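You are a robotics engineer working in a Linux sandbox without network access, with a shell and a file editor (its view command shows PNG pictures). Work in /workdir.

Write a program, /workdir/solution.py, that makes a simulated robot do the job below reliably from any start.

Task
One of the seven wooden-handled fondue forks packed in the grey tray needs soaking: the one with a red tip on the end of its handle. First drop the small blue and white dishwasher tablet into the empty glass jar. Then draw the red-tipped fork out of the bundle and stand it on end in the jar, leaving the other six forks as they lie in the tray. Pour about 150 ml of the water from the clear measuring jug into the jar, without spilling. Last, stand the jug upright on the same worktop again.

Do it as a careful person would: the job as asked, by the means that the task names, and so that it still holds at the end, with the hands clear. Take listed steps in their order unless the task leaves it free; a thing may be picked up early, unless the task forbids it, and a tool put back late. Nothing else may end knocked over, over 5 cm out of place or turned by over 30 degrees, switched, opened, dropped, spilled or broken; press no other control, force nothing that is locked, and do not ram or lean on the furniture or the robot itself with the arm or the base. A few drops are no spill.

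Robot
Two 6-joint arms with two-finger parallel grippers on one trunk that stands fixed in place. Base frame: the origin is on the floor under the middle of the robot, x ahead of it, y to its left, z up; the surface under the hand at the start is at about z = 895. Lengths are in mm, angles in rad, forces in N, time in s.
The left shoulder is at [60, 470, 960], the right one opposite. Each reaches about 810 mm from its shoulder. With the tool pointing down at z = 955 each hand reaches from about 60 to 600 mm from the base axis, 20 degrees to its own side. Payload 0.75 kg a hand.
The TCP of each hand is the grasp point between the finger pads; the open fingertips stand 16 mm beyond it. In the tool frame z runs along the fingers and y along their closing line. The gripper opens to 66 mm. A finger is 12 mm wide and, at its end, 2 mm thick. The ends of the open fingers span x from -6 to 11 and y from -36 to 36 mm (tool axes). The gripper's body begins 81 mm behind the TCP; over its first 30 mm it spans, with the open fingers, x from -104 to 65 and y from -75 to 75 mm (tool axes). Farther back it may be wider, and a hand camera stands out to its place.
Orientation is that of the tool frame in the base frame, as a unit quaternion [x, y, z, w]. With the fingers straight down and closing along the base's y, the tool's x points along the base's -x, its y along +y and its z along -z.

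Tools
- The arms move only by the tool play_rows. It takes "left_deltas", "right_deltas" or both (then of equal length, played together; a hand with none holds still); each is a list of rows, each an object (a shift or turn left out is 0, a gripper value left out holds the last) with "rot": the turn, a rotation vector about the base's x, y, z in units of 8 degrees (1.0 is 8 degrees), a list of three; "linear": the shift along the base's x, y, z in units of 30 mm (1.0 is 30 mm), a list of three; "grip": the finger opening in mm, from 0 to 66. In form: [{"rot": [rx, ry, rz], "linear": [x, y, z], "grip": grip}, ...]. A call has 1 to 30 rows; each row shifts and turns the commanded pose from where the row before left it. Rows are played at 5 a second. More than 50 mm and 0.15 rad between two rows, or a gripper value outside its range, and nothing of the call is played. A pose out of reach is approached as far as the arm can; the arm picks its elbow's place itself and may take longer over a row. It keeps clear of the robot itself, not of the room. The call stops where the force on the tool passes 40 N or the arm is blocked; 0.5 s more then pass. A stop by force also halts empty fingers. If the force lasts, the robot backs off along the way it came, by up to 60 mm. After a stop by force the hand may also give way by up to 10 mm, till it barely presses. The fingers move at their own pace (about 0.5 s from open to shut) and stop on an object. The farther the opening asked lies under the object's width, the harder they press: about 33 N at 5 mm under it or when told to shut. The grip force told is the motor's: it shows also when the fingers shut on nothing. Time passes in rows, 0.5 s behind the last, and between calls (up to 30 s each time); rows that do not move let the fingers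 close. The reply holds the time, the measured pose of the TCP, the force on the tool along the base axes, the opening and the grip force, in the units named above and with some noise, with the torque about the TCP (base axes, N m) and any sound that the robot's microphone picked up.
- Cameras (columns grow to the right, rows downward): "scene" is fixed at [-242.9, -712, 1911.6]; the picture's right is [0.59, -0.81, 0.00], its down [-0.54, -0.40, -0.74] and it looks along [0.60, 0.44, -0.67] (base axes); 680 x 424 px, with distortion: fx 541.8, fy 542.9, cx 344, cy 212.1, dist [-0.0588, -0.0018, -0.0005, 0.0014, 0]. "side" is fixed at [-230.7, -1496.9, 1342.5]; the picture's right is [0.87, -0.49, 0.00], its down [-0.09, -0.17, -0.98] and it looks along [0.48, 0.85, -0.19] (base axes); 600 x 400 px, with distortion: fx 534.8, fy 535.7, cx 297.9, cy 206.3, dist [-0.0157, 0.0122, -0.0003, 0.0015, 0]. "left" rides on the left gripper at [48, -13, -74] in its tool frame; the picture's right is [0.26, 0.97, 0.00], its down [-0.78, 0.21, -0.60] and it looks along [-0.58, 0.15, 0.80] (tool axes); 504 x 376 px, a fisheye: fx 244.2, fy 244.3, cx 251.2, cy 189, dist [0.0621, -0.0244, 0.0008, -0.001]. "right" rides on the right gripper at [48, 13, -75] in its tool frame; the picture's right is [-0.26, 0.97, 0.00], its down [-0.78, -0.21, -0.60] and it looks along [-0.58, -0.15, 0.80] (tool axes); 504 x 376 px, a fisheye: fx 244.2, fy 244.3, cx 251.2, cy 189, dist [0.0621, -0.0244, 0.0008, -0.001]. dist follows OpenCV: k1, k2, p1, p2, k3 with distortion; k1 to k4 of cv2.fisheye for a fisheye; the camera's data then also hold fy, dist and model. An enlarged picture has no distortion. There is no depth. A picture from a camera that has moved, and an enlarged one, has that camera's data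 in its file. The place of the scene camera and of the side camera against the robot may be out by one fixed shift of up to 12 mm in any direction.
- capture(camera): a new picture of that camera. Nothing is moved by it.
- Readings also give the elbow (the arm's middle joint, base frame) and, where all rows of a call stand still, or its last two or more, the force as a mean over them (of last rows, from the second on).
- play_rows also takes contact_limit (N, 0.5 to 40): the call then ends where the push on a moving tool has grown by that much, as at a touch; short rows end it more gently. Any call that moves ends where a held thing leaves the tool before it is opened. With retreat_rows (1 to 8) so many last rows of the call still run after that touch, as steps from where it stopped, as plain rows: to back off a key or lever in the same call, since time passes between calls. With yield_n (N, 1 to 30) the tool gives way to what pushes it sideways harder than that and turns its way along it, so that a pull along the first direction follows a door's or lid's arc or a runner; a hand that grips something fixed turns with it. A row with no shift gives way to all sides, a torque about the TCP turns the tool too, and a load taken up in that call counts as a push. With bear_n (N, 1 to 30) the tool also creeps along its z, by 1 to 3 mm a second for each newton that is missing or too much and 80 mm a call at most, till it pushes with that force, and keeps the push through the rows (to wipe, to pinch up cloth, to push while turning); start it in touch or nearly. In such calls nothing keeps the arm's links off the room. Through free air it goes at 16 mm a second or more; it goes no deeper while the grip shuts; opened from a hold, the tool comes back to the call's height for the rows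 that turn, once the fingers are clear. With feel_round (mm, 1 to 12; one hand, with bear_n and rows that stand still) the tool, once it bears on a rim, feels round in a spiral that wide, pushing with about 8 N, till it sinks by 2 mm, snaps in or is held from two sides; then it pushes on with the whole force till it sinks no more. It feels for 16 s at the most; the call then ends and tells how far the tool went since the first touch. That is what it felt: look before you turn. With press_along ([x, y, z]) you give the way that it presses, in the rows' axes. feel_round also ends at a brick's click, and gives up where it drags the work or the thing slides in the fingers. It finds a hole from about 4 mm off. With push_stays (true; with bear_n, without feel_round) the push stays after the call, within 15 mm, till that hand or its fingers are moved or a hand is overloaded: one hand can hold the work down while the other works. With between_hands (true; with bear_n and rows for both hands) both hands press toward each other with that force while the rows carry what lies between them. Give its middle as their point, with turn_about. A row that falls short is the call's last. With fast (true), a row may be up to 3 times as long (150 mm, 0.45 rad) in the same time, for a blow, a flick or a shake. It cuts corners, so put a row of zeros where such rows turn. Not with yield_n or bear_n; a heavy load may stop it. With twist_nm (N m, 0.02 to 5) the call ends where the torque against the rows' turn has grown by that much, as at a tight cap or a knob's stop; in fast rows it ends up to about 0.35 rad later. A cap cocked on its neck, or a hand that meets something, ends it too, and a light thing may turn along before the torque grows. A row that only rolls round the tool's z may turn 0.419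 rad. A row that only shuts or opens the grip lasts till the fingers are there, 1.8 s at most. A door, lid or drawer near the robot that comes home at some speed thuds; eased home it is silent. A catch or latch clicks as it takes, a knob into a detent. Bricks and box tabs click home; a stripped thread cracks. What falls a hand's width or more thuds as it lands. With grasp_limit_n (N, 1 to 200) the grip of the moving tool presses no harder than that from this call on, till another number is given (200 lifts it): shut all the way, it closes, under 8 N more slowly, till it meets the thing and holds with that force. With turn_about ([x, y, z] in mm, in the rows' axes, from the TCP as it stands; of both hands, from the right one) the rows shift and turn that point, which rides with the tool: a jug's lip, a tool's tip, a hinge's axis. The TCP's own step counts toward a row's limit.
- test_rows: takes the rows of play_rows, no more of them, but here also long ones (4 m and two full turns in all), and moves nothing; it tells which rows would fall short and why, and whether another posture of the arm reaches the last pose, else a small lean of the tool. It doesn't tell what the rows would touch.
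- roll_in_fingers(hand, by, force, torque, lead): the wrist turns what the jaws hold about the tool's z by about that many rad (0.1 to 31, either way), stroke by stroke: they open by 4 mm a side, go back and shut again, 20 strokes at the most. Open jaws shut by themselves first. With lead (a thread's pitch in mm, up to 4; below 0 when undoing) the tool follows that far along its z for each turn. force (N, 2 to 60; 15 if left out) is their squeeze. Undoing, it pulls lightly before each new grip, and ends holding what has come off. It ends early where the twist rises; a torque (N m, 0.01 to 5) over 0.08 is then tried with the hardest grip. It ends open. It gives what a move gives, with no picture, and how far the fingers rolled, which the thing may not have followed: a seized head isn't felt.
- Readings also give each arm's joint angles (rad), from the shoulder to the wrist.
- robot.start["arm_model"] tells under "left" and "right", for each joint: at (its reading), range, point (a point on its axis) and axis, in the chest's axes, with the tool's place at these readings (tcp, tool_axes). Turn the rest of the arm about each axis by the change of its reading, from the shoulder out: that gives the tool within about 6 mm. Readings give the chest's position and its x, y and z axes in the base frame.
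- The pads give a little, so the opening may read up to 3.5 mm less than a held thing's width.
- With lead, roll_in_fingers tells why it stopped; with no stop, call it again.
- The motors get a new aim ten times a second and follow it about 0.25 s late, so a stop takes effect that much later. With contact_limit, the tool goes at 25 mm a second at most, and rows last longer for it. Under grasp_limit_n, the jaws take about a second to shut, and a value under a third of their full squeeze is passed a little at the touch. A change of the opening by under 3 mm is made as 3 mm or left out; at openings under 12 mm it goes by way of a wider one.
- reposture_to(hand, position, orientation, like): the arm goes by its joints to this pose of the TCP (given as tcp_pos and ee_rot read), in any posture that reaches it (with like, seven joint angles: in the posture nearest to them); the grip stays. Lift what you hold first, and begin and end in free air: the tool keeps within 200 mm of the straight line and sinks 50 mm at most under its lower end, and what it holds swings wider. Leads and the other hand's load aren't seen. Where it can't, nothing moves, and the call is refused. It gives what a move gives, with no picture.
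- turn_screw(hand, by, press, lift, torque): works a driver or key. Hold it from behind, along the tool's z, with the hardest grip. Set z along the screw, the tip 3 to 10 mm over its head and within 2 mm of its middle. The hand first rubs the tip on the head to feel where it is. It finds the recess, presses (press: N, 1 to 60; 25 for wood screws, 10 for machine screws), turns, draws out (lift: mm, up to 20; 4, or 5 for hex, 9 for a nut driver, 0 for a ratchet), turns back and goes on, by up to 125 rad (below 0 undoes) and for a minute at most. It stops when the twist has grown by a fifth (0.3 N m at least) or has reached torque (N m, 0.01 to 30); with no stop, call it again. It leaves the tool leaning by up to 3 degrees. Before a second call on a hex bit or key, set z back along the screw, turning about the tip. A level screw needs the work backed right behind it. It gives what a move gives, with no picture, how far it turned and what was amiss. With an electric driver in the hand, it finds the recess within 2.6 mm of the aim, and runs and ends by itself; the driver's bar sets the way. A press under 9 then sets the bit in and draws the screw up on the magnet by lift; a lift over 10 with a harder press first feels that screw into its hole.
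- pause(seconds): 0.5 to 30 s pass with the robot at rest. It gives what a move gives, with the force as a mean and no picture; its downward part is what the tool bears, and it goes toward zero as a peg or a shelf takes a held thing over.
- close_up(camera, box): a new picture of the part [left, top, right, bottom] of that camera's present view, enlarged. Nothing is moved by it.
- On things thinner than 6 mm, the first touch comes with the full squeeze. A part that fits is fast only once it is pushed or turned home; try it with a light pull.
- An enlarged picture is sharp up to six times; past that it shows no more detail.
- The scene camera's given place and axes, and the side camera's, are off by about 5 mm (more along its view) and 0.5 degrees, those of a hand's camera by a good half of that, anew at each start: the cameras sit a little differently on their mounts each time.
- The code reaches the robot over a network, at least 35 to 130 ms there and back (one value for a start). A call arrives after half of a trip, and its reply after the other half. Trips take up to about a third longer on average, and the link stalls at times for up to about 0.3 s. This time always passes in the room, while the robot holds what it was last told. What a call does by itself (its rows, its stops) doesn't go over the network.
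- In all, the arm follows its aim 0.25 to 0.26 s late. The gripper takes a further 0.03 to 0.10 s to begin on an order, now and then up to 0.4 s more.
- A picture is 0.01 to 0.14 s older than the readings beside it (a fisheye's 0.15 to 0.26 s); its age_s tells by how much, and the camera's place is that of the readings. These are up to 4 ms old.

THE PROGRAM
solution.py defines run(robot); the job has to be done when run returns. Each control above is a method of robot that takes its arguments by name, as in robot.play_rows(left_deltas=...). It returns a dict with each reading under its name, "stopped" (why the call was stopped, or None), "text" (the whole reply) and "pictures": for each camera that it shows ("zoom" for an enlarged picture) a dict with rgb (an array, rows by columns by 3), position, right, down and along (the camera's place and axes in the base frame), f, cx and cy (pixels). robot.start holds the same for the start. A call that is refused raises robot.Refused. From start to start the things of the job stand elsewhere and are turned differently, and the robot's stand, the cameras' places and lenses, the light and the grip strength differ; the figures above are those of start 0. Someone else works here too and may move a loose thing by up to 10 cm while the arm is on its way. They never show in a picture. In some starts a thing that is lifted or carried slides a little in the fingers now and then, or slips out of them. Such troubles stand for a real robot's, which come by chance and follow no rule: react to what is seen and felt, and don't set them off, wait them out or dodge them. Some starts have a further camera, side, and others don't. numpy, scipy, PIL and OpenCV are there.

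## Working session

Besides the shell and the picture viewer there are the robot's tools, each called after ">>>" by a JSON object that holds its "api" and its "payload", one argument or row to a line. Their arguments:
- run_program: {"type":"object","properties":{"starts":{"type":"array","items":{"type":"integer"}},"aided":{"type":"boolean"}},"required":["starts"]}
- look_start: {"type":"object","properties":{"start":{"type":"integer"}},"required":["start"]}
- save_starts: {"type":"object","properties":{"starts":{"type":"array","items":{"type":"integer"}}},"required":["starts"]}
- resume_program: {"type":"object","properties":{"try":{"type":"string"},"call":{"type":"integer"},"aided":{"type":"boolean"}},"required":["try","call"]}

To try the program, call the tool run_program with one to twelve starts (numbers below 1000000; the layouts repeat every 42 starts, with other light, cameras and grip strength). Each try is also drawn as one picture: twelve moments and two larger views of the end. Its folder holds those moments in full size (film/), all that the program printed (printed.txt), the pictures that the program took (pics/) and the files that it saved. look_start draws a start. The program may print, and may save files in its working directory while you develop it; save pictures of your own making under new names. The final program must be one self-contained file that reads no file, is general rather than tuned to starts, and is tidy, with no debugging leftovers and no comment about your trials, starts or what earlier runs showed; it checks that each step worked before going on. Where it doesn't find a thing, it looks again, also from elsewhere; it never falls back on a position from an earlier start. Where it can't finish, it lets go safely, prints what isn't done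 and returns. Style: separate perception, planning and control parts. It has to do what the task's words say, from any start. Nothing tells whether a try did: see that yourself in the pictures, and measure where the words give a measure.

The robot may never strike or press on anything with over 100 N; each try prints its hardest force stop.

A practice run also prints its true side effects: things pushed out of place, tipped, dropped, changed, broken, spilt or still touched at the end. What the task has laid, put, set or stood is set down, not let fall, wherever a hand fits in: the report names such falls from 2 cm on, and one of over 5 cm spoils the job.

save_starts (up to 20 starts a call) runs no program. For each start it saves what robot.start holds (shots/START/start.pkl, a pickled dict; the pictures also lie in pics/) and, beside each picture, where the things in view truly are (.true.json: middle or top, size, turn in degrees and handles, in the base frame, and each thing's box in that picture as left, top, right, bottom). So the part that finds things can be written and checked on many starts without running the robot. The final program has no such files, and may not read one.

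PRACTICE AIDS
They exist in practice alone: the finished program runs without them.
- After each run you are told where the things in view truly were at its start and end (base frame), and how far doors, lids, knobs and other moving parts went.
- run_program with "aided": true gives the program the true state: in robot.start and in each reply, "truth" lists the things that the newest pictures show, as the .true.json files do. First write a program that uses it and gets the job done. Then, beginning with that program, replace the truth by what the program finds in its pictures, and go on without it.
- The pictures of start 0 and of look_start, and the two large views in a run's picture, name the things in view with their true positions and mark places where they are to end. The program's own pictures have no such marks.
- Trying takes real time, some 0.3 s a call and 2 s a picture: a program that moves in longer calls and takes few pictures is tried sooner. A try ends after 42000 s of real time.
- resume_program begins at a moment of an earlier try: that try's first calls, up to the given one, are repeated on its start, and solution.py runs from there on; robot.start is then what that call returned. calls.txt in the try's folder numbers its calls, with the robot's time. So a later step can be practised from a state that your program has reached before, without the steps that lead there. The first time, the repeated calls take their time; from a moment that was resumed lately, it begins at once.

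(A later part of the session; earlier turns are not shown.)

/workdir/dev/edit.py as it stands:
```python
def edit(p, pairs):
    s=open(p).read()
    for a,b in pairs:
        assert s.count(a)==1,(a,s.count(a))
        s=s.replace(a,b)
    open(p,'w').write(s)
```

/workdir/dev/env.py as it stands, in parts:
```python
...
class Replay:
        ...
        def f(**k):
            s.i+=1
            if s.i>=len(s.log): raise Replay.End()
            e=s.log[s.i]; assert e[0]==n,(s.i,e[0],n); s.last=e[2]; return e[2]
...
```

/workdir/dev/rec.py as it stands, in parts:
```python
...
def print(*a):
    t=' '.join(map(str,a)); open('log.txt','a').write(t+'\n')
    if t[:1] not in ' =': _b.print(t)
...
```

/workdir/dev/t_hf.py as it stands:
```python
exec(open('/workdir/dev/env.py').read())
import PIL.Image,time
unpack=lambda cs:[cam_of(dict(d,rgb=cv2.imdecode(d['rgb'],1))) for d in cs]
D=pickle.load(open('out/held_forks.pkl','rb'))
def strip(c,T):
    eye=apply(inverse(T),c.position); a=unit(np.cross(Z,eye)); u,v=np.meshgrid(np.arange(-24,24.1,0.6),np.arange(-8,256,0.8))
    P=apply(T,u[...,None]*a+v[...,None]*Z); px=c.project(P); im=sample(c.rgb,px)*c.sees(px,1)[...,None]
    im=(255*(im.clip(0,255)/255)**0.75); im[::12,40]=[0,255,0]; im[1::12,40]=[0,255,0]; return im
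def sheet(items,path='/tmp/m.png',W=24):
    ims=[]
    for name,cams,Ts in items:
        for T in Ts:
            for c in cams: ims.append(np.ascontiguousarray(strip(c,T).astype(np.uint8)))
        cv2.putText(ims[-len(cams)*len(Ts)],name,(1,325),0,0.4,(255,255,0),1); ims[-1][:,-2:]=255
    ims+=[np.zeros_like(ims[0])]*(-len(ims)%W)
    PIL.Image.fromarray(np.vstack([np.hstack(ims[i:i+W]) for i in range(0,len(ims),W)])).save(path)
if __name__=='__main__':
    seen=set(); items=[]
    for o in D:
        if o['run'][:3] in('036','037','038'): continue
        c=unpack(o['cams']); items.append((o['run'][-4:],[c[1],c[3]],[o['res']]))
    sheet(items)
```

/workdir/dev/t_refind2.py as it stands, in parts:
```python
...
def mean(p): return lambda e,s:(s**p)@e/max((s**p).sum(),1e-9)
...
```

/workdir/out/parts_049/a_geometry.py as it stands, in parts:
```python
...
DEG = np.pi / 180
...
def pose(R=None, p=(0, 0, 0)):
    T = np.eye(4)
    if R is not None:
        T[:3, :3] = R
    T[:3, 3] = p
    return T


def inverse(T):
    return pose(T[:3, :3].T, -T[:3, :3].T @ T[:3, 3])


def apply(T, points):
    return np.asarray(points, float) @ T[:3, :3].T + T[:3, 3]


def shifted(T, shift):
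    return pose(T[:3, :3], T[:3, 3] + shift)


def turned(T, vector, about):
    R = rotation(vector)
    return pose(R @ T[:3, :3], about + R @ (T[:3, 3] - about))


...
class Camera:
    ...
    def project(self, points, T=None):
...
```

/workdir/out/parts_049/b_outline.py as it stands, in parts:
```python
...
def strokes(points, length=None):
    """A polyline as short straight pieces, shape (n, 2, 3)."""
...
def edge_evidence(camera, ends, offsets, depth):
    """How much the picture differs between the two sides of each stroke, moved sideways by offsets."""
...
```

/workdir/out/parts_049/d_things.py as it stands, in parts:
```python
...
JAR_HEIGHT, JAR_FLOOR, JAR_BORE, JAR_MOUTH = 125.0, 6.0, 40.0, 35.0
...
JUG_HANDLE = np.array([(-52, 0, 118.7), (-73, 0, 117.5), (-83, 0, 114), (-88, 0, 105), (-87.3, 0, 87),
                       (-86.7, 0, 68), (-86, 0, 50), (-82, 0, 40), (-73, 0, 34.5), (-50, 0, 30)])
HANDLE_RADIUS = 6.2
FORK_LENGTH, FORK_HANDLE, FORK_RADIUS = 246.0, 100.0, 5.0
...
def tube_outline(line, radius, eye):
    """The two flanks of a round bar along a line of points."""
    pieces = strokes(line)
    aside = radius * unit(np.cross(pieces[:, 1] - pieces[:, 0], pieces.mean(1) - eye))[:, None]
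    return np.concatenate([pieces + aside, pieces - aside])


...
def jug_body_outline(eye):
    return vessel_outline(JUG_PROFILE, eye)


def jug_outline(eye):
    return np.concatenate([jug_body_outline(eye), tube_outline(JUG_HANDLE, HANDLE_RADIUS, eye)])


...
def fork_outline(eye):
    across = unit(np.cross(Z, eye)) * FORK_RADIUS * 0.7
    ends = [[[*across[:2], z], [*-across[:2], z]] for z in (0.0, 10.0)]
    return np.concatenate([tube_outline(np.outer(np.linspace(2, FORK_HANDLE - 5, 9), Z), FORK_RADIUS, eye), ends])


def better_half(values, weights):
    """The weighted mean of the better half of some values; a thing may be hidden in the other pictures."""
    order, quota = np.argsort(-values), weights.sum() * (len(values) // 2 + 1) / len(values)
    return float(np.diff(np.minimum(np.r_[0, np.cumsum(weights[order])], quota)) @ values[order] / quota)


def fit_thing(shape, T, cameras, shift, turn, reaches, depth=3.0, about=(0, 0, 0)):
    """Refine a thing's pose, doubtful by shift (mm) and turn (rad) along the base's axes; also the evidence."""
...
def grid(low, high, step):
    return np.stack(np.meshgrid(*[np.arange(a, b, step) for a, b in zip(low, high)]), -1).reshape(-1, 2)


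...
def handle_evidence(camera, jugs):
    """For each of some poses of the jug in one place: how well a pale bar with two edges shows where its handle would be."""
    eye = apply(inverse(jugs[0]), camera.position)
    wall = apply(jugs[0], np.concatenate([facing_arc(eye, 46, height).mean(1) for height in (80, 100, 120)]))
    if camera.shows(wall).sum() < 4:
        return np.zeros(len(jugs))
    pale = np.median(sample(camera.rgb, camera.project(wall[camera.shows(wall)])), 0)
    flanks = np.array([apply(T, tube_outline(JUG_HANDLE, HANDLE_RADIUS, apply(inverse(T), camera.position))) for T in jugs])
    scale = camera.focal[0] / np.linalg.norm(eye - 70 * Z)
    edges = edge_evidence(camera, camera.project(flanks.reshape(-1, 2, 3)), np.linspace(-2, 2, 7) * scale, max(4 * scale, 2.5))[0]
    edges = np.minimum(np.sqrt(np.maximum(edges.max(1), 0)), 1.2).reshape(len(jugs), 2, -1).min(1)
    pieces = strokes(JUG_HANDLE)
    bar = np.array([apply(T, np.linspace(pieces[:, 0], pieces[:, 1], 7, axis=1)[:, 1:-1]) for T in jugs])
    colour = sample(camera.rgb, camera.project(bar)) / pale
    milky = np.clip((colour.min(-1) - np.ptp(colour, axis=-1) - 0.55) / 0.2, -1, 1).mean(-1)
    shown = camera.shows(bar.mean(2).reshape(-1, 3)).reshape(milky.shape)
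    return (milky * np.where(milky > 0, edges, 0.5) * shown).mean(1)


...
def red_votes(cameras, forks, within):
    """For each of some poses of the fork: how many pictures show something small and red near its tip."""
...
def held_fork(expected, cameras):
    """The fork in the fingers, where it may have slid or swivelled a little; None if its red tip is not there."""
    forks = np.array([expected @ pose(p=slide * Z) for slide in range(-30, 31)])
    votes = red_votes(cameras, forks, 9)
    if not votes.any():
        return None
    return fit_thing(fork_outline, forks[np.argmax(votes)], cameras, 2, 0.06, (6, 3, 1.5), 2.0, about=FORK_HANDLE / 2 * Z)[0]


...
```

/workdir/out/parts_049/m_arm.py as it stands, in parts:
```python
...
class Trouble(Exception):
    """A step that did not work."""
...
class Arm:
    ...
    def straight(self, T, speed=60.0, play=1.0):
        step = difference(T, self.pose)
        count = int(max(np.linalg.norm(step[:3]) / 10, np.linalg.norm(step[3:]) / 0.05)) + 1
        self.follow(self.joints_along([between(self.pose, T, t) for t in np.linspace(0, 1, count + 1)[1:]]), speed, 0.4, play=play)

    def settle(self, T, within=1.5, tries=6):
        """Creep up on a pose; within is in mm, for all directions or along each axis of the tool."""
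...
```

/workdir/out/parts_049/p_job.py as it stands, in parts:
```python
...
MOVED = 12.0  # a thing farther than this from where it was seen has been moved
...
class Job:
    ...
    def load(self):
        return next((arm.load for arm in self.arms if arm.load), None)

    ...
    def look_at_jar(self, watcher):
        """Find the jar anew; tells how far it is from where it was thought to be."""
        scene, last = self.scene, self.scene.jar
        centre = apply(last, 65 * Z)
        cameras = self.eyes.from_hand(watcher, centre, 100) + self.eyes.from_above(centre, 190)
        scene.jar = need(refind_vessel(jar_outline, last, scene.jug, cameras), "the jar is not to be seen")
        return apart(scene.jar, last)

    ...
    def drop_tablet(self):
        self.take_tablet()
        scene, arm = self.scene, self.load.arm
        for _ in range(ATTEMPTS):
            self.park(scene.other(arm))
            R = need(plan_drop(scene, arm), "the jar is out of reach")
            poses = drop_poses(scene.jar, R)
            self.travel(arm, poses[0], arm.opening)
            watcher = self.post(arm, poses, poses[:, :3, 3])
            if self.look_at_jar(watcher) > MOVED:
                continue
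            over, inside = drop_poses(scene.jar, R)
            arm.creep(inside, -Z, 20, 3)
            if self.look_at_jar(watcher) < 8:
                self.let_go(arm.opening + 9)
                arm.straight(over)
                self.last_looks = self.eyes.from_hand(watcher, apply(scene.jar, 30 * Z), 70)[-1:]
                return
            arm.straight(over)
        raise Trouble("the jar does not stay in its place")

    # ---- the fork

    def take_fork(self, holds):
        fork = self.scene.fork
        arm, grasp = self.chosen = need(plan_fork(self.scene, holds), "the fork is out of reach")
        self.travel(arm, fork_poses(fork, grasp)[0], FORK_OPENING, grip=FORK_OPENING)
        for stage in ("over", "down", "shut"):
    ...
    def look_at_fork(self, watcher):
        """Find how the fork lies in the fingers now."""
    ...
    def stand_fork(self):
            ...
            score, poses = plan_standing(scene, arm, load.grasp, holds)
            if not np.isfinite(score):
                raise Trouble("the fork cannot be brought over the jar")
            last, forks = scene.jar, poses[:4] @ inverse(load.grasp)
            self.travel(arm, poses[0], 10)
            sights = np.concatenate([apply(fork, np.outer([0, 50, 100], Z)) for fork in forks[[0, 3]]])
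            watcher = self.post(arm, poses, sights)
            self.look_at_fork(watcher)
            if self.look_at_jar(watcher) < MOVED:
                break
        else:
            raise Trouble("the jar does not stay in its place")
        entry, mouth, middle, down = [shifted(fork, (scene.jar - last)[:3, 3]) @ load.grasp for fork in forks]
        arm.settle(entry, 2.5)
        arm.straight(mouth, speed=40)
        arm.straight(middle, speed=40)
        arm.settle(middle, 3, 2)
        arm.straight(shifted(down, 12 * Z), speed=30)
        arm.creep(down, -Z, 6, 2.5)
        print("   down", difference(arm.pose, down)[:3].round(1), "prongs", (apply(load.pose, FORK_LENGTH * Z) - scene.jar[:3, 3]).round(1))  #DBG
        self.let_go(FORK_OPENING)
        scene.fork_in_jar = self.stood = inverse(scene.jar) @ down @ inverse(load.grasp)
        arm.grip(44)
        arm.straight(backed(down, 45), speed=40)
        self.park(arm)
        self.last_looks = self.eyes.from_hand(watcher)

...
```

View /tmp/m.png

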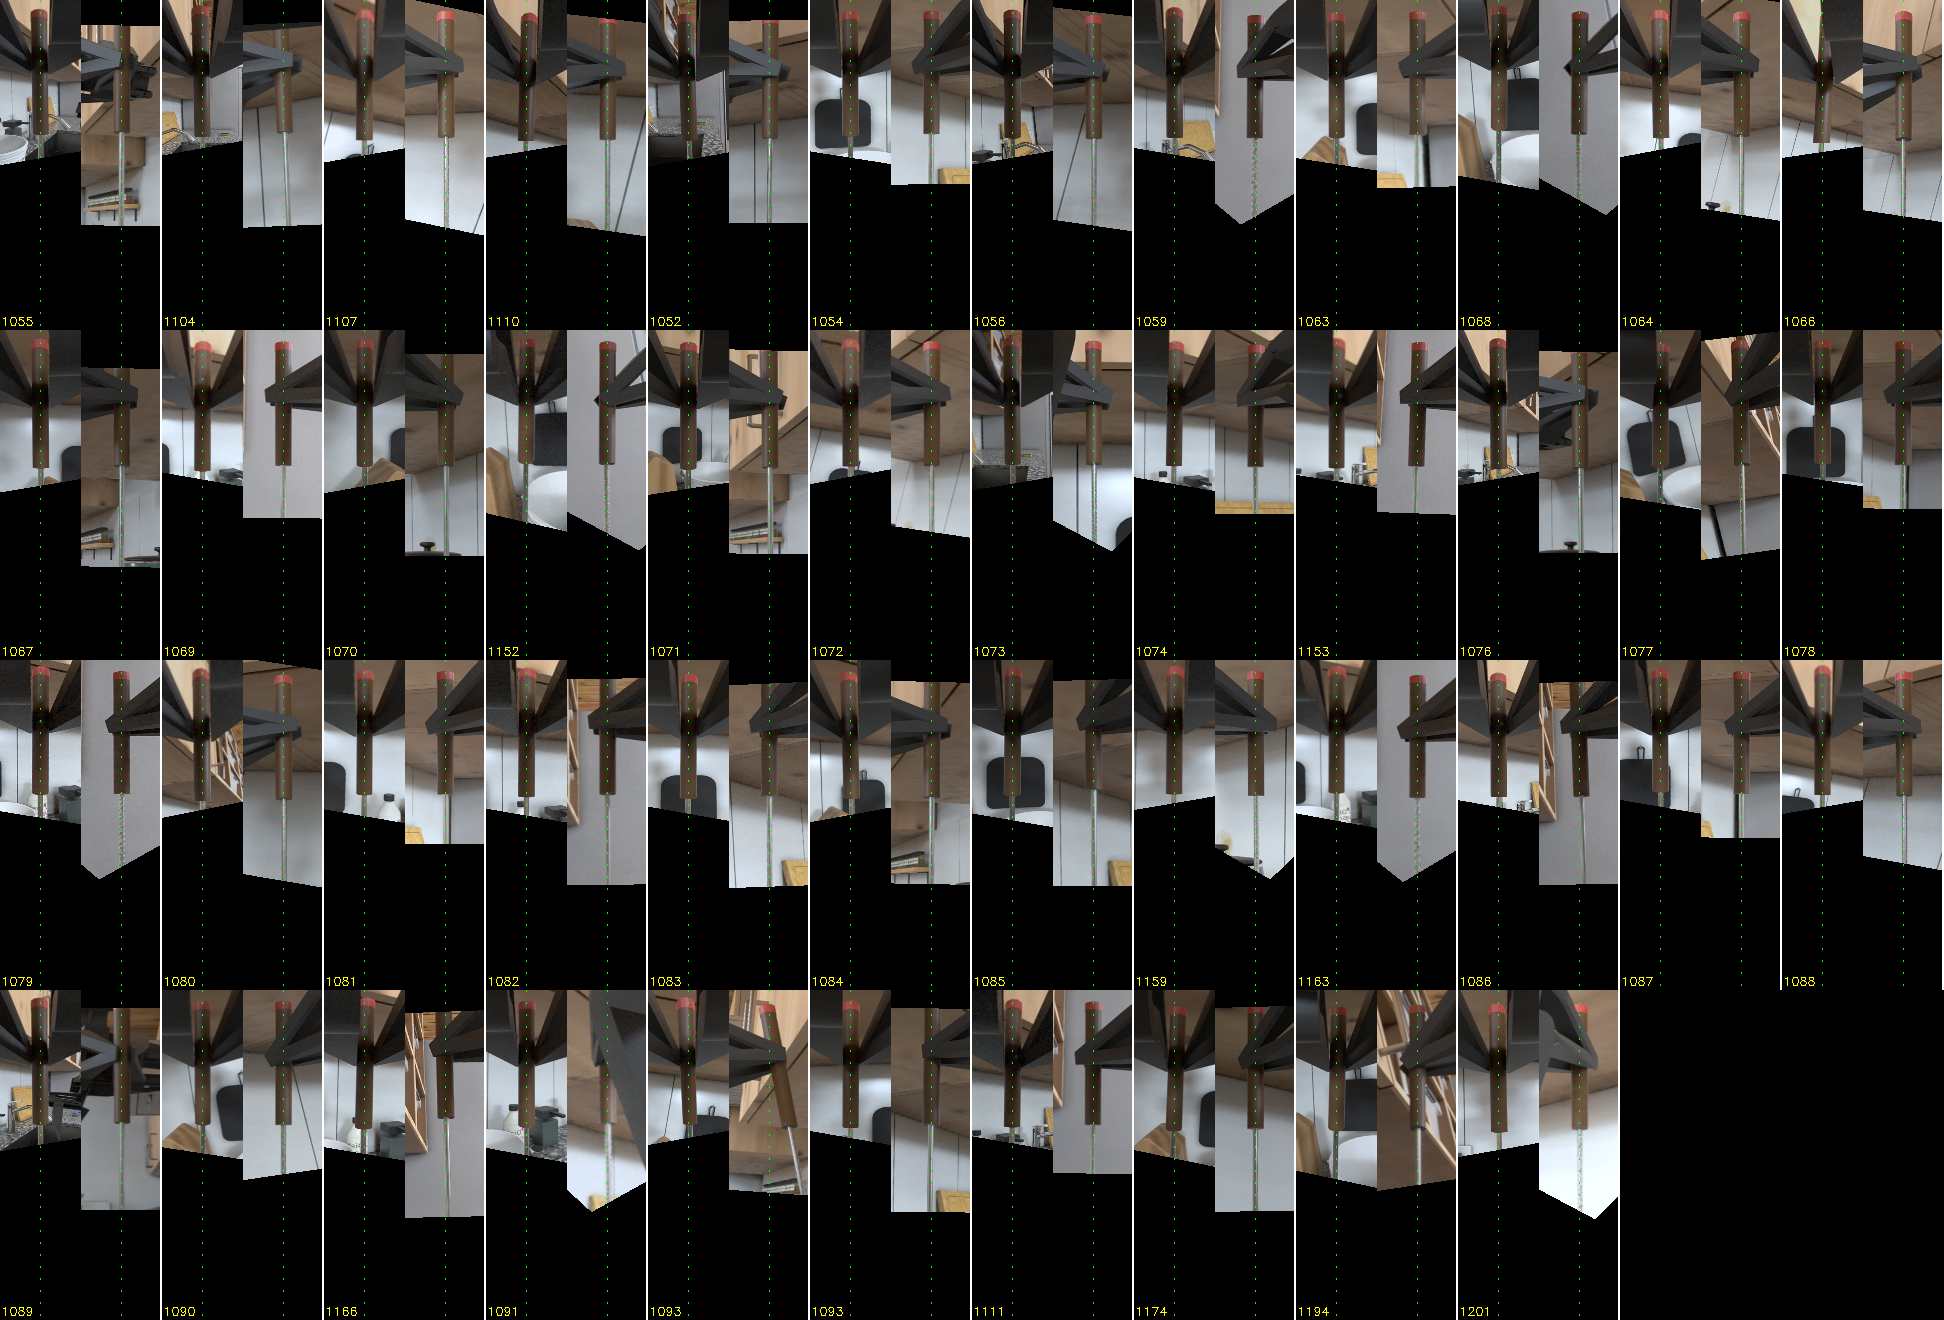

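```bash
cd /workdir; export OMP_NUM_THREADS=1; grep -n "def turned" -A5 parts/a_geometry.py; cat > /tmp/t.py <<'E'
__name__='x'; exec(open('/workdir/dev/t_hf.py').read())
def whole(eye): return np.concatenate([fork_outline(eye),tube_outline(np.outer(np.linspace(104,170,5),Z),1.5,eye)])
def new(expected,cameras,shape):
    forks = np.array([expected @ pose(p=slide * Z) for slide in range(-30, 31)])
    votes = red_votes(cameras, forks, 12)
    slid, middle, fits = forks[np.argmax(votes)], FORK_HANDLE / 2 * Z, []
    for shift, swivel in grid([-10, -15], [11, 16], 5):
        start = slid @ turned(pose(p=shift * Y), swivel * DEG * X, middle)
        T, e = fit_thing(shape, start, cameras, 2, 0.06, (5, 3, 1.5), 2.0, about=middle)
        fits.append((e,T))
    return sorted(fits,key=lambda f:-f[0])
rng=np.random.default_rng(0); off=lambda A,B:np.linalg.norm((apply(inverse(A)@B,[0,0,246]))[:2])
t=time.time()
for o in D:
    if o['run'][:3] in('036','037','038'): continue
    c=unpack(o['cams']); line=o['run']
    for shape in (fork_outline,whole):
        F=new(o['exp'],c,shape); second=next((f for f in F if off(F[0][1],f[1])>14),(0,))
        line+='  | %.2f vs %.2f  off old %.0f exp %.0f'%(F[0][0],second[0],off(o['res'],F[0][1]),off(o['exp'],F[0][1]))
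    print(line,flush=True)
print(time.time()-t)
E
python3 /tmp/t.py
```

```text
60:def turned(T, vector, about):
61-    R = rotation(vector)
62-    return pose(R @ T[:3, :3], about + R @ (T[:3, 3] - about))
63-
64-
65-def nudged(T, six):
032_start1055  | 1.62 vs 1.42  off old 6 exp 7  | 1.50 vs 1.21  off old 1 exp 1
034_start1104  | 1.32 vs 1.25  off old 1 exp 6  | 1.22 vs 1.02  off old 5 exp 3
034_start1107  | 1.32 vs 1.08  off old 0 exp 16  | 1.40 vs 0.84  off old 1 exp 16
034_start1110  | 1.26 vs 1.12  off old 1 exp 3  | 1.44 vs 1.00  off old 1 exp 3
035_start1052  | 1.51 vs 1.40  off old 1 exp 4  | 1.33 vs 1.10  off old 3 exp 1
035_start1054  | 1.46 vs 1.35  off old 1 exp 1  | 1.47 vs 1.37  off old 1 exp 1
035_start1056  | 1.26 vs 1.10  off old 4 exp 5  | 1.26 vs 0.97  off old 0 exp 1
035_start1059  | 1.59 vs 1.42  off old 6 exp 9  | 1.51 vs 1.39  off old 3 exp 3
035_start1063  | 1.46 vs 1.23  off old 2 exp 6  | 1.40 vs 1.19  off old 2 exp 8
035_start1068  | 1.75 vs 1.48  off old 1 exp 4  | 1.67 vs 1.33  off old 2 exp 3
039_start1064  | 1.40 vs 1.22  off old 0 exp 4  | 1.37 vs 0.98  off old 0 exp 3
039_start1066  | 1.47 vs 1.20  off old 1 exp 8  | 1.40 vs 1.07  off old 0 exp 8
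039_start1067  | 1.69 vs 1.58  off old 0 exp 3  | 1.45 vs 1.27  off old 1 exp 4
039_start1069  | 1.81 vs 1.53  off old 1 exp 1  | 1.68 vs 1.25  off old 2 exp 1
039_start1070  | 1.60 vs 1.58  off old 1 exp 2  | 1.42 vs 1.05  off old 2 exp 3
039_start1152  | 1.75 vs 1.49  off old 0 exp 5  | 1.69 vs 1.30  off old 2 exp 3
040_start1071  | 1.63 vs 1.37  off old 2 exp 2  | 1.51 vs 1.20  off old 1 exp 1
040_start1072  | 1.30 vs 1.15  off old 1 exp 1  | 1.30 vs 0.96  off old 0 exp 2
040_start1073  | 1.76 vs 1.76  off old 13 exp 13  | 1.74 vs 1.63  off old 33 exp 32
040_start1074  | 1.47 vs 1.47  off old 5 exp 3  | 1.47 vs 1.31  off old 2 exp 4
040_start1153  | 1.70 vs 1.57  off old 2 exp 9  | 1.59 vs 1.34  off old 8 exp 4
041_start1076  | 1.46 vs 1.27  off old 2 exp 3  | 1.32 vs 1.06  off old 2 exp 1
041_start1077  | 1.44 vs 1.29  off old 7 exp 3  | 1.39 vs 1.10  off old 4 exp 2
041_start1078  | 1.36 vs 1.28  off old 1 exp 5  | 1.30 vs 1.25  off old 3 exp 3
041_start1079  | 1.85 vs 1.59  off old 0 exp 2  | 1.67 vs 1.22  off old 1 exp 1
041_start1080  | 1.33 vs 1.14  off old 2 exp 3  | 1.31 vs 0.92  off old 3 exp 3
041_start1081  | 1.60 vs 1.46  off old 0 exp 4  | 1.53 vs 1.28  off old 4 exp 4
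042_start1082  | 1.69 vs 1.64  off old 1 exp 7  | 1.57 vs 1.21  off old 2 exp 7
042_start1083  | 1.55 vs 1.39  off old 0 exp 14  | 1.50 vs 1.13  off old 1 exp 15
042_start1084  | 1.47 vs 1.31  off old 0 exp 3  | 1.38 vs 1.09  off old 3 exp 0
042_start1085  | 1.45 vs 1.42  off old 1 exp 7  | 1.41 vs 1.12  off old 1 exp 7
042_start1159  | 1.78 vs 1.76  off old 23 exp 20  | 1.72 vs 1.65  off old 1 exp 2
042_start1163  | 1.77 vs 1.57  off old 1 exp 1  | 1.61 vs 1.19  off old 1 exp 1
047_start1086  | 1.79 vs 1.74  off old 7 exp 15  | 1.58 vs 1.31  off old 6 exp 3
047_start1087  | 1.42 vs 1.31  off old 0 exp 3  | 1.34 vs 1.24  off old 1 exp 3
047_start1088  | 1.20 vs 1.08  off old 0 exp 10  | 1.22 vs 0.82  off old 1 exp 11
047_start1089  | 1.54 vs 1.50  off old 21 exp 26  | 1.41 vs 1.40  off old 15 exp 20
047_start1090  | 1.58 vs 1.45  off old 1 exp 3  | 1.60 vs 1.38  off old 1 exp 3
047_start1166  | 1.92 vs 1.73  off old 3 exp 17  | 1.72 vs 1.38  off old 3 exp 12
049_start1091  | 2.17 vs 2.12  off old 52 exp 60  | 1.96 vs 1.95  off old 15 exp 24
049_start1093  | 1.56 vs 1.30  off old 32 exp 15  | 1.52 vs 1.04  off old 31 exp 14
049_start1093  | 1.52 vs 1.38  off old 4 exp 3  | 1.43 vs 1.16  off old 5 exp 3
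049_start1111  | 1.70 vs 1.49  off old 4 exp 3  | 1.53 vs 1.28  off old 2 exp 3
049_start1174  | 1.60 vs 1.41  off old 4 exp 20  | 1.58 vs 1.15  off old 5 exp 14
049_start1194  | 1.42 vs 1.37  off old 3 exp 5  | 1.54 vs 1.44  off old 3 exp 7
049_start1201  | 1.53 vs 1.47  off old 18 exp 14  | 1.49 vs 1.24  off old 4 exp 2
89.71155261993408
```

```bash
cd /workdir; export OMP_NUM_THREADS=1; cat > /tmp/t.py <<'E'
__name__='x'; exec(open('/workdir/dev/t_hf.py').read())
def bar_edges(camera, flanks, depth):
    scale = camera.focal[0] / np.linalg.norm(flanks.mean((0, 1, 2)) - camera.position)
    edges = edge_evidence(camera, camera.project(flanks.reshape(-1, 2, 3)), np.linspace(-2, 2, 7) * scale, max(depth * scale, 2.5))[0]
    return np.minimum(np.sqrt(np.maximum(edges.max(1), 0)), CAP).reshape(len(flanks), 2, -1).min(1)
def flanks(eye):
    line = np.outer(np.arange(2, 175, 12), Z)
    return tube_outline(line, np.where(line[1:, 2] < FORK_HANDLE, FORK_RADIUS, 1.5)[:, None, None], eye)
def new(expected,cameras):
    forks = np.array([expected @ pose(p=slide * Z) for slide in range(-30, 31)])
    votes = red_votes(cameras, forks, 12)
    slid, middle = forks[np.argmax(votes)], FORK_HANDLE / 2 * Z
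    forks = np.array([slid @ turned(pose(p=shift * Y), swivel * DEG * X, middle) for shift, swivel in grid([-12, -20], [13, 21], 2)])
    sc = sum(bar_edges(camera, np.array([apply(T, flanks(apply(inverse(T), camera.position))) for T in forks]), 2).mean(1) for camera in cameras)
    red=red_votes(cameras, forks, 10)
    return forks,sc,red
off=lambda A,B:np.linalg.norm((apply(inverse(A)@B,[0,0,246]))[:2])
t=time.time()
for o in D:
    if o['run'][:3] in('036','037','038'): continue
    c=unpack(o['cams']); line=o['run']
    for CAP in (1.2,1.8):
        F,sc,red=new(o['exp'],c)
        for w in (0,0.15):
            s=sc+w*red; k=np.argmax(s); far=np.array([off(F[k],f)>20 for f in F])
            line+='  | %.2f +%.2f old %2.0f'%(s[k],s[k]-s[far].max(),off(o['res'],F[k]))
    print(line,flush=True)
print(time.time()-t)
E
python3 /tmp/t.py
```

```text
032_start1055  | 3.56 +0.33 old  6  | 3.76 +0.28 old  2  | 4.39 +0.49 old  2  | 4.60 +0.45 old  2
034_start1104  | 3.03 +0.48 old  8  | 3.33 +0.57 old  8  | 3.68 +0.57 old  8  | 3.98 +0.68 old  8
034_start1107  | 3.38 +0.78 old  4  | 3.81 +1.00 old  4  | 3.99 +1.32 old  3  | 4.39 +1.34 old  3
034_start1110  | 3.27 +0.69 old  5  | 3.71 +0.97 old  5  | 3.95 +1.16 old  5  | 4.39 +1.47 old  5
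035_start1052  | 3.29 +0.37 old  5  | 3.72 +0.63 old  5  | 3.90 +0.49 old  4  | 4.34 +0.52 old  4
035_start1054  | 3.09 +0.31 old  4  | 3.67 +0.49 old  4  | 3.98 +0.60 old  4  | 4.57 +0.89 old  4
035_start1056  | 3.41 +0.58 old  4  | 3.65 +0.65 old  4  | 4.08 +0.84 old  3  | 4.33 +0.87 old  3
035_start1059  | 3.25 +0.20 old  3  | 3.75 +0.54 old  8  | 3.88 +0.42 old  3  | 4.37 +0.62 old  8
035_start1063  | 3.03 +0.28 old  2  | 3.59 +0.36 old  2  | 3.50 +0.38 old  2  | 4.05 +0.43 old  2
035_start1068  | 3.82 +0.46 old  5  | 4.25 +0.61 old  5  | 4.84 +0.89 old  5  | 5.27 +1.04 old  5
039_start1064  | 3.38 +0.53 old  4  | 3.98 +0.65 old  4  | 4.11 +0.89 old  4  | 4.71 +1.02 old  4
039_start1066  | 3.28 +0.42 old  6  | 3.56 +0.70 old  6  | 3.83 +0.71 old  6  | 4.12 +1.00 old  6
039_start1067  | 3.21 +0.62 old  6  | 3.46 +0.61 old  6  | 3.74 +0.63 old  3  | 4.01 +0.78 old  3
039_start1069  | 3.09 +0.37 old  1  | 3.66 +0.51 old  1  | 3.84 +0.56 old  1  | 4.41 +0.71 old  1
039_start1070  | 3.08 +0.57 old  3  | 3.37 +0.56 old  3  | 3.70 +0.75 old  3  | 3.98 +0.74 old  3
039_start1152  | 3.89 +0.47 old  7  | 4.47 +0.71 old  6  | 4.76 +0.86 old  7  | 5.34 +1.15 old  7
040_start1071  | 3.49 +0.52 old  3  | 3.79 +0.57 old  3  | 4.15 +0.80 old  3  | 4.44 +0.88 old  3
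040_start1072  | 3.21 +0.62 old  1  | 3.80 +0.69 old  1  | 3.70 +0.89 old  1  | 4.30 +0.95 old  1
040_start1073  | 3.28 +0.29 old  2  | 3.85 +0.49 old  1  | 4.17 +0.43 old  1  | 4.76 +0.67 old  1
040_start1074  | 2.97 +0.29 old  8  | 3.52 +0.39 old 11  | 3.44 +0.51 old  8  | 3.95 +0.66 old  8
040_start1153  | 3.08 +0.29 old  3  | 3.66 +0.57 old  2  | 3.93 +0.51 old  3  | 4.52 +0.75 old  2
041_start1076  | 3.37 +0.55 old  1  | 3.80 +0.88 old  4  | 3.94 +0.71 old  6  | 4.34 +0.94 old  6
041_start1077  | 3.26 +0.42 old  5  | 3.65 +0.70 old  5  | 3.70 +0.59 old  5  | 4.09 +0.92 old  5
041_start1078  | 3.10 +0.22 old  2  | 3.68 +0.40 old  2  | 3.75 +0.46 old  5  | 4.34 +0.57 old  5
041_start1079  | 3.42 +0.66 old  3  | 3.98 +0.94 old  3  | 4.33 +0.98 old  3  | 4.90 +1.17 old  3
041_start1080  | 3.31 +0.83 old  4  | 3.86 +1.04 old  4  | 3.92 +1.04 old  4  | 4.48 +1.28 old  4
041_start1081  | 3.20 +0.30 old  6  | 3.76 +0.23 old  7  | 3.96 +0.51 old  4  | 4.54 +0.72 old  4
042_start1082  | 2.99 +0.42 old  4  | 3.24 +0.54 old  4  | 3.57 +0.65 old  4  | 3.82 +0.87 old  4
042_start1083  | 3.17 +0.56 old  6  | 3.46 +0.74 old  6  | 3.83 +0.76 old  6  | 4.12 +1.05 old  6
042_start1084  | 3.36 +0.49 old  3  | 3.66 +0.69 old  3  | 4.07 +0.71 old  4  | 4.36 +0.94 old  4
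042_start1085  | 3.18 +0.52 old  2  | 3.44 +0.78 old  2  | 3.94 +0.76 old  2  | 4.20 +1.02 old  2
042_start1159  | 3.34 +0.43 old  5  | 3.92 +0.42 old  5  | 4.21 +0.54 old 10  | 4.79 +0.84 old  5
042_start1163  | 3.36 +0.66 old  2  | 3.89 +0.77 old  2  | 4.27 +0.89 old  1  | 4.80 +1.14 old  2
047_start1086  | 3.41 +0.31 old 18  | 3.55 +0.25 old 13  | 3.91 +0.30 old  6  | 4.21 +0.40 old  6
047_start1087  | 3.19 +0.31 old  3  | 3.78 +0.54 old  3  | 3.81 +0.44 old  3  | 4.40 +0.72 old  3
047_start1088  | 3.26 +0.72 old  6  | 3.84 +0.75 old  6  | 3.90 +1.02 old  6  | 4.48 +1.05 old  6
047_start1089  | 3.61 +0.08 old 10  | 3.90 +0.12 old 10  | 4.36 +0.16 old  4  | 4.62 +0.18 old 10
047_start1090  | 3.26 +0.28 old  3  | 3.83 +0.45 old  3  | 4.17 +0.47 old  3  | 4.75 +0.76 old  3
047_start1166  | 3.38 +0.60 old  7  | 3.64 +0.60 old  7  | 4.15 +0.90 old  7  | 4.42 +1.00 old  7
049_start1091  | 3.38 +0.28 old 11  | 3.65 +0.40 old 11  | 4.04 +0.38 old 11  | 4.31 +0.47 old 11
049_start1093  | 3.43 +0.57 old 31  | 4.00 +0.67 old 31  | 4.16 +0.60 old 35  | 4.75 +1.11 old 35
049_start1093  | 3.32 +0.81 old  3  | 3.62 +0.86 old  3  | 3.99 +1.12 old  3  | 4.29 +1.20 old  3
049_start1111  | 3.07 +0.17 old 10  | 3.63 +0.51 old  4  | 3.74 +0.23 old  4  | 4.32 +0.73 old  4
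049_start1174  | 3.25 +0.41 old  6  | 3.70 +0.47 old  6  | 4.17 +0.76 old  6  | 4.62 +0.92 old  6
049_start1194  | 3.64 +0.13 old 18  | 3.95 +0.26 old  7  | 4.27 +0.28 old 11  | 4.70 +0.53 old  9
049_start1201  | 3.37 +0.40 old  7  | 3.95 +0.49 old  7  | 4.04 +0.91 old  5  | 4.62 +1.20 old  5
40.886773347854614
```

```bash
cd /workdir; export OMP_NUM_THREADS=1; cat > /tmp/ed.py <<'E'
import sys,re; sys.path.insert(0,'/workdir/dev')
from edit import edit
edit('parts/d_things.py',[
('''def better_half(values''','''def held_fork_outline(eye):
    """The flanks of the handle, and of the steel stem next to it."""
    line = np.outer(np.arange(2, 175, 12), Z)
    return tube_outline(line, np.where(line[1:, 2] < FORK_HANDLE, FORK_RADIUS, 1.5)[:, None, None], eye)


def handle_outline(eye):
    return tube_outline(JUG_HANDLE, HANDLE_RADIUS, eye)


def bar_edges(shape, poses, camera, depth):
    """For each of some poses of a round bar, and each piece of it: how clearly both its flanks show."""
    flanks = np.concatenate([apply(T, shape(apply(inverse(T), camera.position))) for T in poses])
    scale = camera.focal[0] / np.linalg.norm(flanks.mean((0, 1)) - camera.position)
    edges = edge_evidence(camera, camera.project(flanks), np.linspace(-2, 2, 7) * scale, max(depth * scale, 2.5))[0]
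    return np.sqrt(np.maximum(edges.max(1), 0)).reshape(len(poses), 2, -1).min(1)


def better_half(values'''),
('''    flanks = np.array([apply(T, tube_outline(JUG_HANDLE, HANDLE_RADIUS, apply(inverse(T), camera.position))) for T in jugs])
    scale = camera.focal[0] / np.linalg.norm(eye - 70 * Z)
    edges = edge_evidence(camera, camera.project(flanks.reshape(-1, 2, 3)), np.linspace(-2, 2, 7) * scale, max(4 * scale, 2.5))[0]
    edges = np.minimum(np.sqrt(np.maximum(edges.max(1), 0)), 1.2).reshape(len(jugs), 2, -1).min(1)
    pieces = strokes(JUG_HANDLE)
''','''    edges, pieces = np.minimum(bar_edges(handle_outline, jugs, camera, 4), 1.2), strokes(JUG_HANDLE)
'''),
('''def jug_outline(eye):
    return np.concatenate([jug_body_outline(eye), tube_outline(JUG_HANDLE, HANDLE_RADIUS, eye)])
''','''def handle_outline(eye):
    return tube_outline(JUG_HANDLE, HANDLE_RADIUS, eye)


def jug_outline(eye):
    return np.concatenate([jug_body_outline(eye), handle_outline(eye)])
'''),
('''def handle_outline(eye):
    return tube_outline(JUG_HANDLE, HANDLE_RADIUS, eye)


def bar_edges''','''def bar_edges'''),
('''    """The fork in the fingers, where it may have slid or swivelled a little; None if its red tip is not there."""
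    forks = np.array([expected @ pose(p=slide * Z) for slide in range(-30, 31)])
    votes = red_votes(cameras, forks, 9)
    if not votes.any():
        return None
    return fit_thing(fork_outline, forks[np.argmax(votes)], cameras, 2, 0.06, (6, 3, 1.5), 2.0, about=FORK_HANDLE / 2 * Z)[0]
''','''    """The fork in the fingers, where it may have slid or swivelled between the pads; None if its red tip is not there."""
    forks, middle = np.array([expected @ pose(p=slide * Z) for slide in range(-35, 36)]), FORK_HANDLE / 2 * Z
    votes = red_votes(cameras, forks, 12)
    if not votes.any():
        return None
    forks = forks[np.argmax(votes)] @ [turned(pose(p=shift * Y), swivel * DEG * X, middle) for shift, swivel in grid([-12, -24], [13, 25], 2)]
    votes = 0.15 * red_votes(cameras, forks, 10)
    votes += sum(np.minimum(bar_edges(held_fork_outline, forks, camera, 2), 1.8).mean(1) for camera in cameras)
    return fit_thing(held_fork_outline, forks[np.argmax(votes)], cameras, 1.5, 0.025, (3, 1.5), 2.0, about=middle)[0]


def in_mouth(jar, fork):
    """Whether an upright fork passes through the jar's mouth."""
    tip, way = apply(inverse(jar), fork[:3, 3]), fork[:3, 2]
    return np.linalg.norm((tip + way * (JAR_HEIGHT - tip[2]) / way[2])[:2]) < JAR_MOUTH
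'''),
])
edit('parts/p_job.py',[
('''            if self.look_at_jar(watcher) < MOVED:
                break
        else:
            raise Trouble("the jar does not stay in its place")
        entry, mouth, middle, down = [shifted(fork, (scene.jar - last)[:3, 3]) @ load.grasp for fork in forks]
        arm.settle(entry, 2.5)
        arm.straight(mouth, speed=40)
        arm.straight(middle, speed=40)
        arm.settle(middle, 3, 2)
        arm.straight(shifted(down, 12 * Z), speed=30)
''','''            if self.look_at_jar(watcher) > MOVED:
                continue
            forks = scene.jar @ inverse(last) @ forks
            entry, mouth, middle = forks[:3] @ load.grasp
            arm.settle(entry, 2.5)
            arm.straight(mouth, speed=40)
            arm.straight(middle, speed=40)
            arm.settle(middle, 3, 2)
            self.look_at_fork(watcher)
            if in_mouth(scene.jar, load.pose):
                break
            arm.straight(mouth, speed=40)
            arm.straight(shifted(entry, 20 * Z), speed=40)
        else:
            raise Trouble("the fork does not get into the jar")
        down = forks[3] @ load.grasp
        arm.straight(shifted(down, 12 * Z), speed=30)
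'''),
])
E
python3 /tmp/ed.py; cat > /tmp/t.py <<'E'
__name__='x'; exec(open('/workdir/dev/t_hf.py').read())
items=[]
for o in D:
    if o['run'][:3] in('036','037','038'): continue
    c=unpack(o['cams']); T=held_fork(o['exp'],c); items.append((o['run'][-4:],[c[1],c[3]],[T]))
    print(o['run'][-4:],(apply(inverse(o['res'])@T,[[0,0,45],[0,0,246]])-[[0,0,45],[0,0,246]]).round(0).astype(int).tolist(),end='; ')
sheet(items)
E
python3 /tmp/t.py
```

```text
1055 [[0, 0, 0], [-1, 0, 0]]; 1104 [[0, 1, -1], [1, -5, -1]]; 1107 [[0, 0, 2], [1, 0, 2]]; 1110 [[-1, 0, 5], [3, 0, 5]]; 1052 [[0, 0, 3], [-3, -1, 3]]; 1054 [[0, 0, 0], [0, -2, 0]]; 1056 [[0, 0, -3], [0, 0, -3]]; 1059 [[0, 0, 3], [-2, -3, 3]]; 1063 [[0, 0, 1], [-1, -2, 1]]; 1068 [[0, 0, -3], [-1, -1, -3]]; 1064 [[0, 0, 0], [-2, 0, 0]]; 1066 [[-1, 0, 3], [5, 1, 2]]; 1067 [[0, 0, 0], [-2, 0, 0]]; 1069 [[0, 0, 1], [-1, -2, 1]]; 1070 [[0, 0, 0], [-1, 0, 0]]; 1152 [[0, 0, -1], [1, -2, -1]]; 1071 [[0, 0, 2], [1, 0, 2]]; 1072 [[0, 0, -1], [-1, 0, -1]]; 1073 [[0, 0, -1], [0, -1, -1]]; 1074 [[0, 0, 1], [1, -2, 1]]; 1153 [[0, -1, 1], [-1, -3, 1]]; 1076 [[0, 0, 2], [0, -2, 2]]; 1077 [[0, 0, 1], [0, 2, 1]]; 1078 [[0, -1, -1], [-2, -8, -1]]; 1079 [[0, 0, -1], [0, 1, -1]]; 1080 [[1, 0, 3], [-4, -2, 3]]; 1081 [[0, 0, 0], [-1, -2, 0]]; 1082 [[0, 0, 0], [1, -1, 0]]; 1083 [[0, 0, 0], [2, 1, 0]]; 1084 [[0, 0, 1], [-3, 0, 0]]; 1085 [[0, 0, 0], [1, 0, 0]]; 1159 [[0, 0, -1], [3, -8, -2]]; 1163 [[0, 0, 0], [0, 0, 0]]; 1086 [[0, -1, 0], [0, 6, 0]]; 1087 [[0, 0, -1], [-1, -2, -1]]; 1088 [[0, 0, -2], [1, -1, -2]]; 1089 [[0, 0, 0], [0, -3, 0]]; 1090 [[0, 0, 1], [-1, -1, 1]]; 1166 [[-1, 0, 0], [10, 4, 0]]; 1091 [[0, -3, 0], [0, 9, 0]]; 1093 [[1, -4, 1], [4, -31, -1]]; 1093 [[0, 0, 0], [0, -4, 0]]; 1111 [[0, -1, 1], [1, -2, 1]]; 1174 [[-1, -1, 2], [4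, 1, 2]]; 1194 [[-1, 0, 3], [2, 1, 3]]; 1201 [[0, -1, 2], [-2, 1, 2]]; 
```

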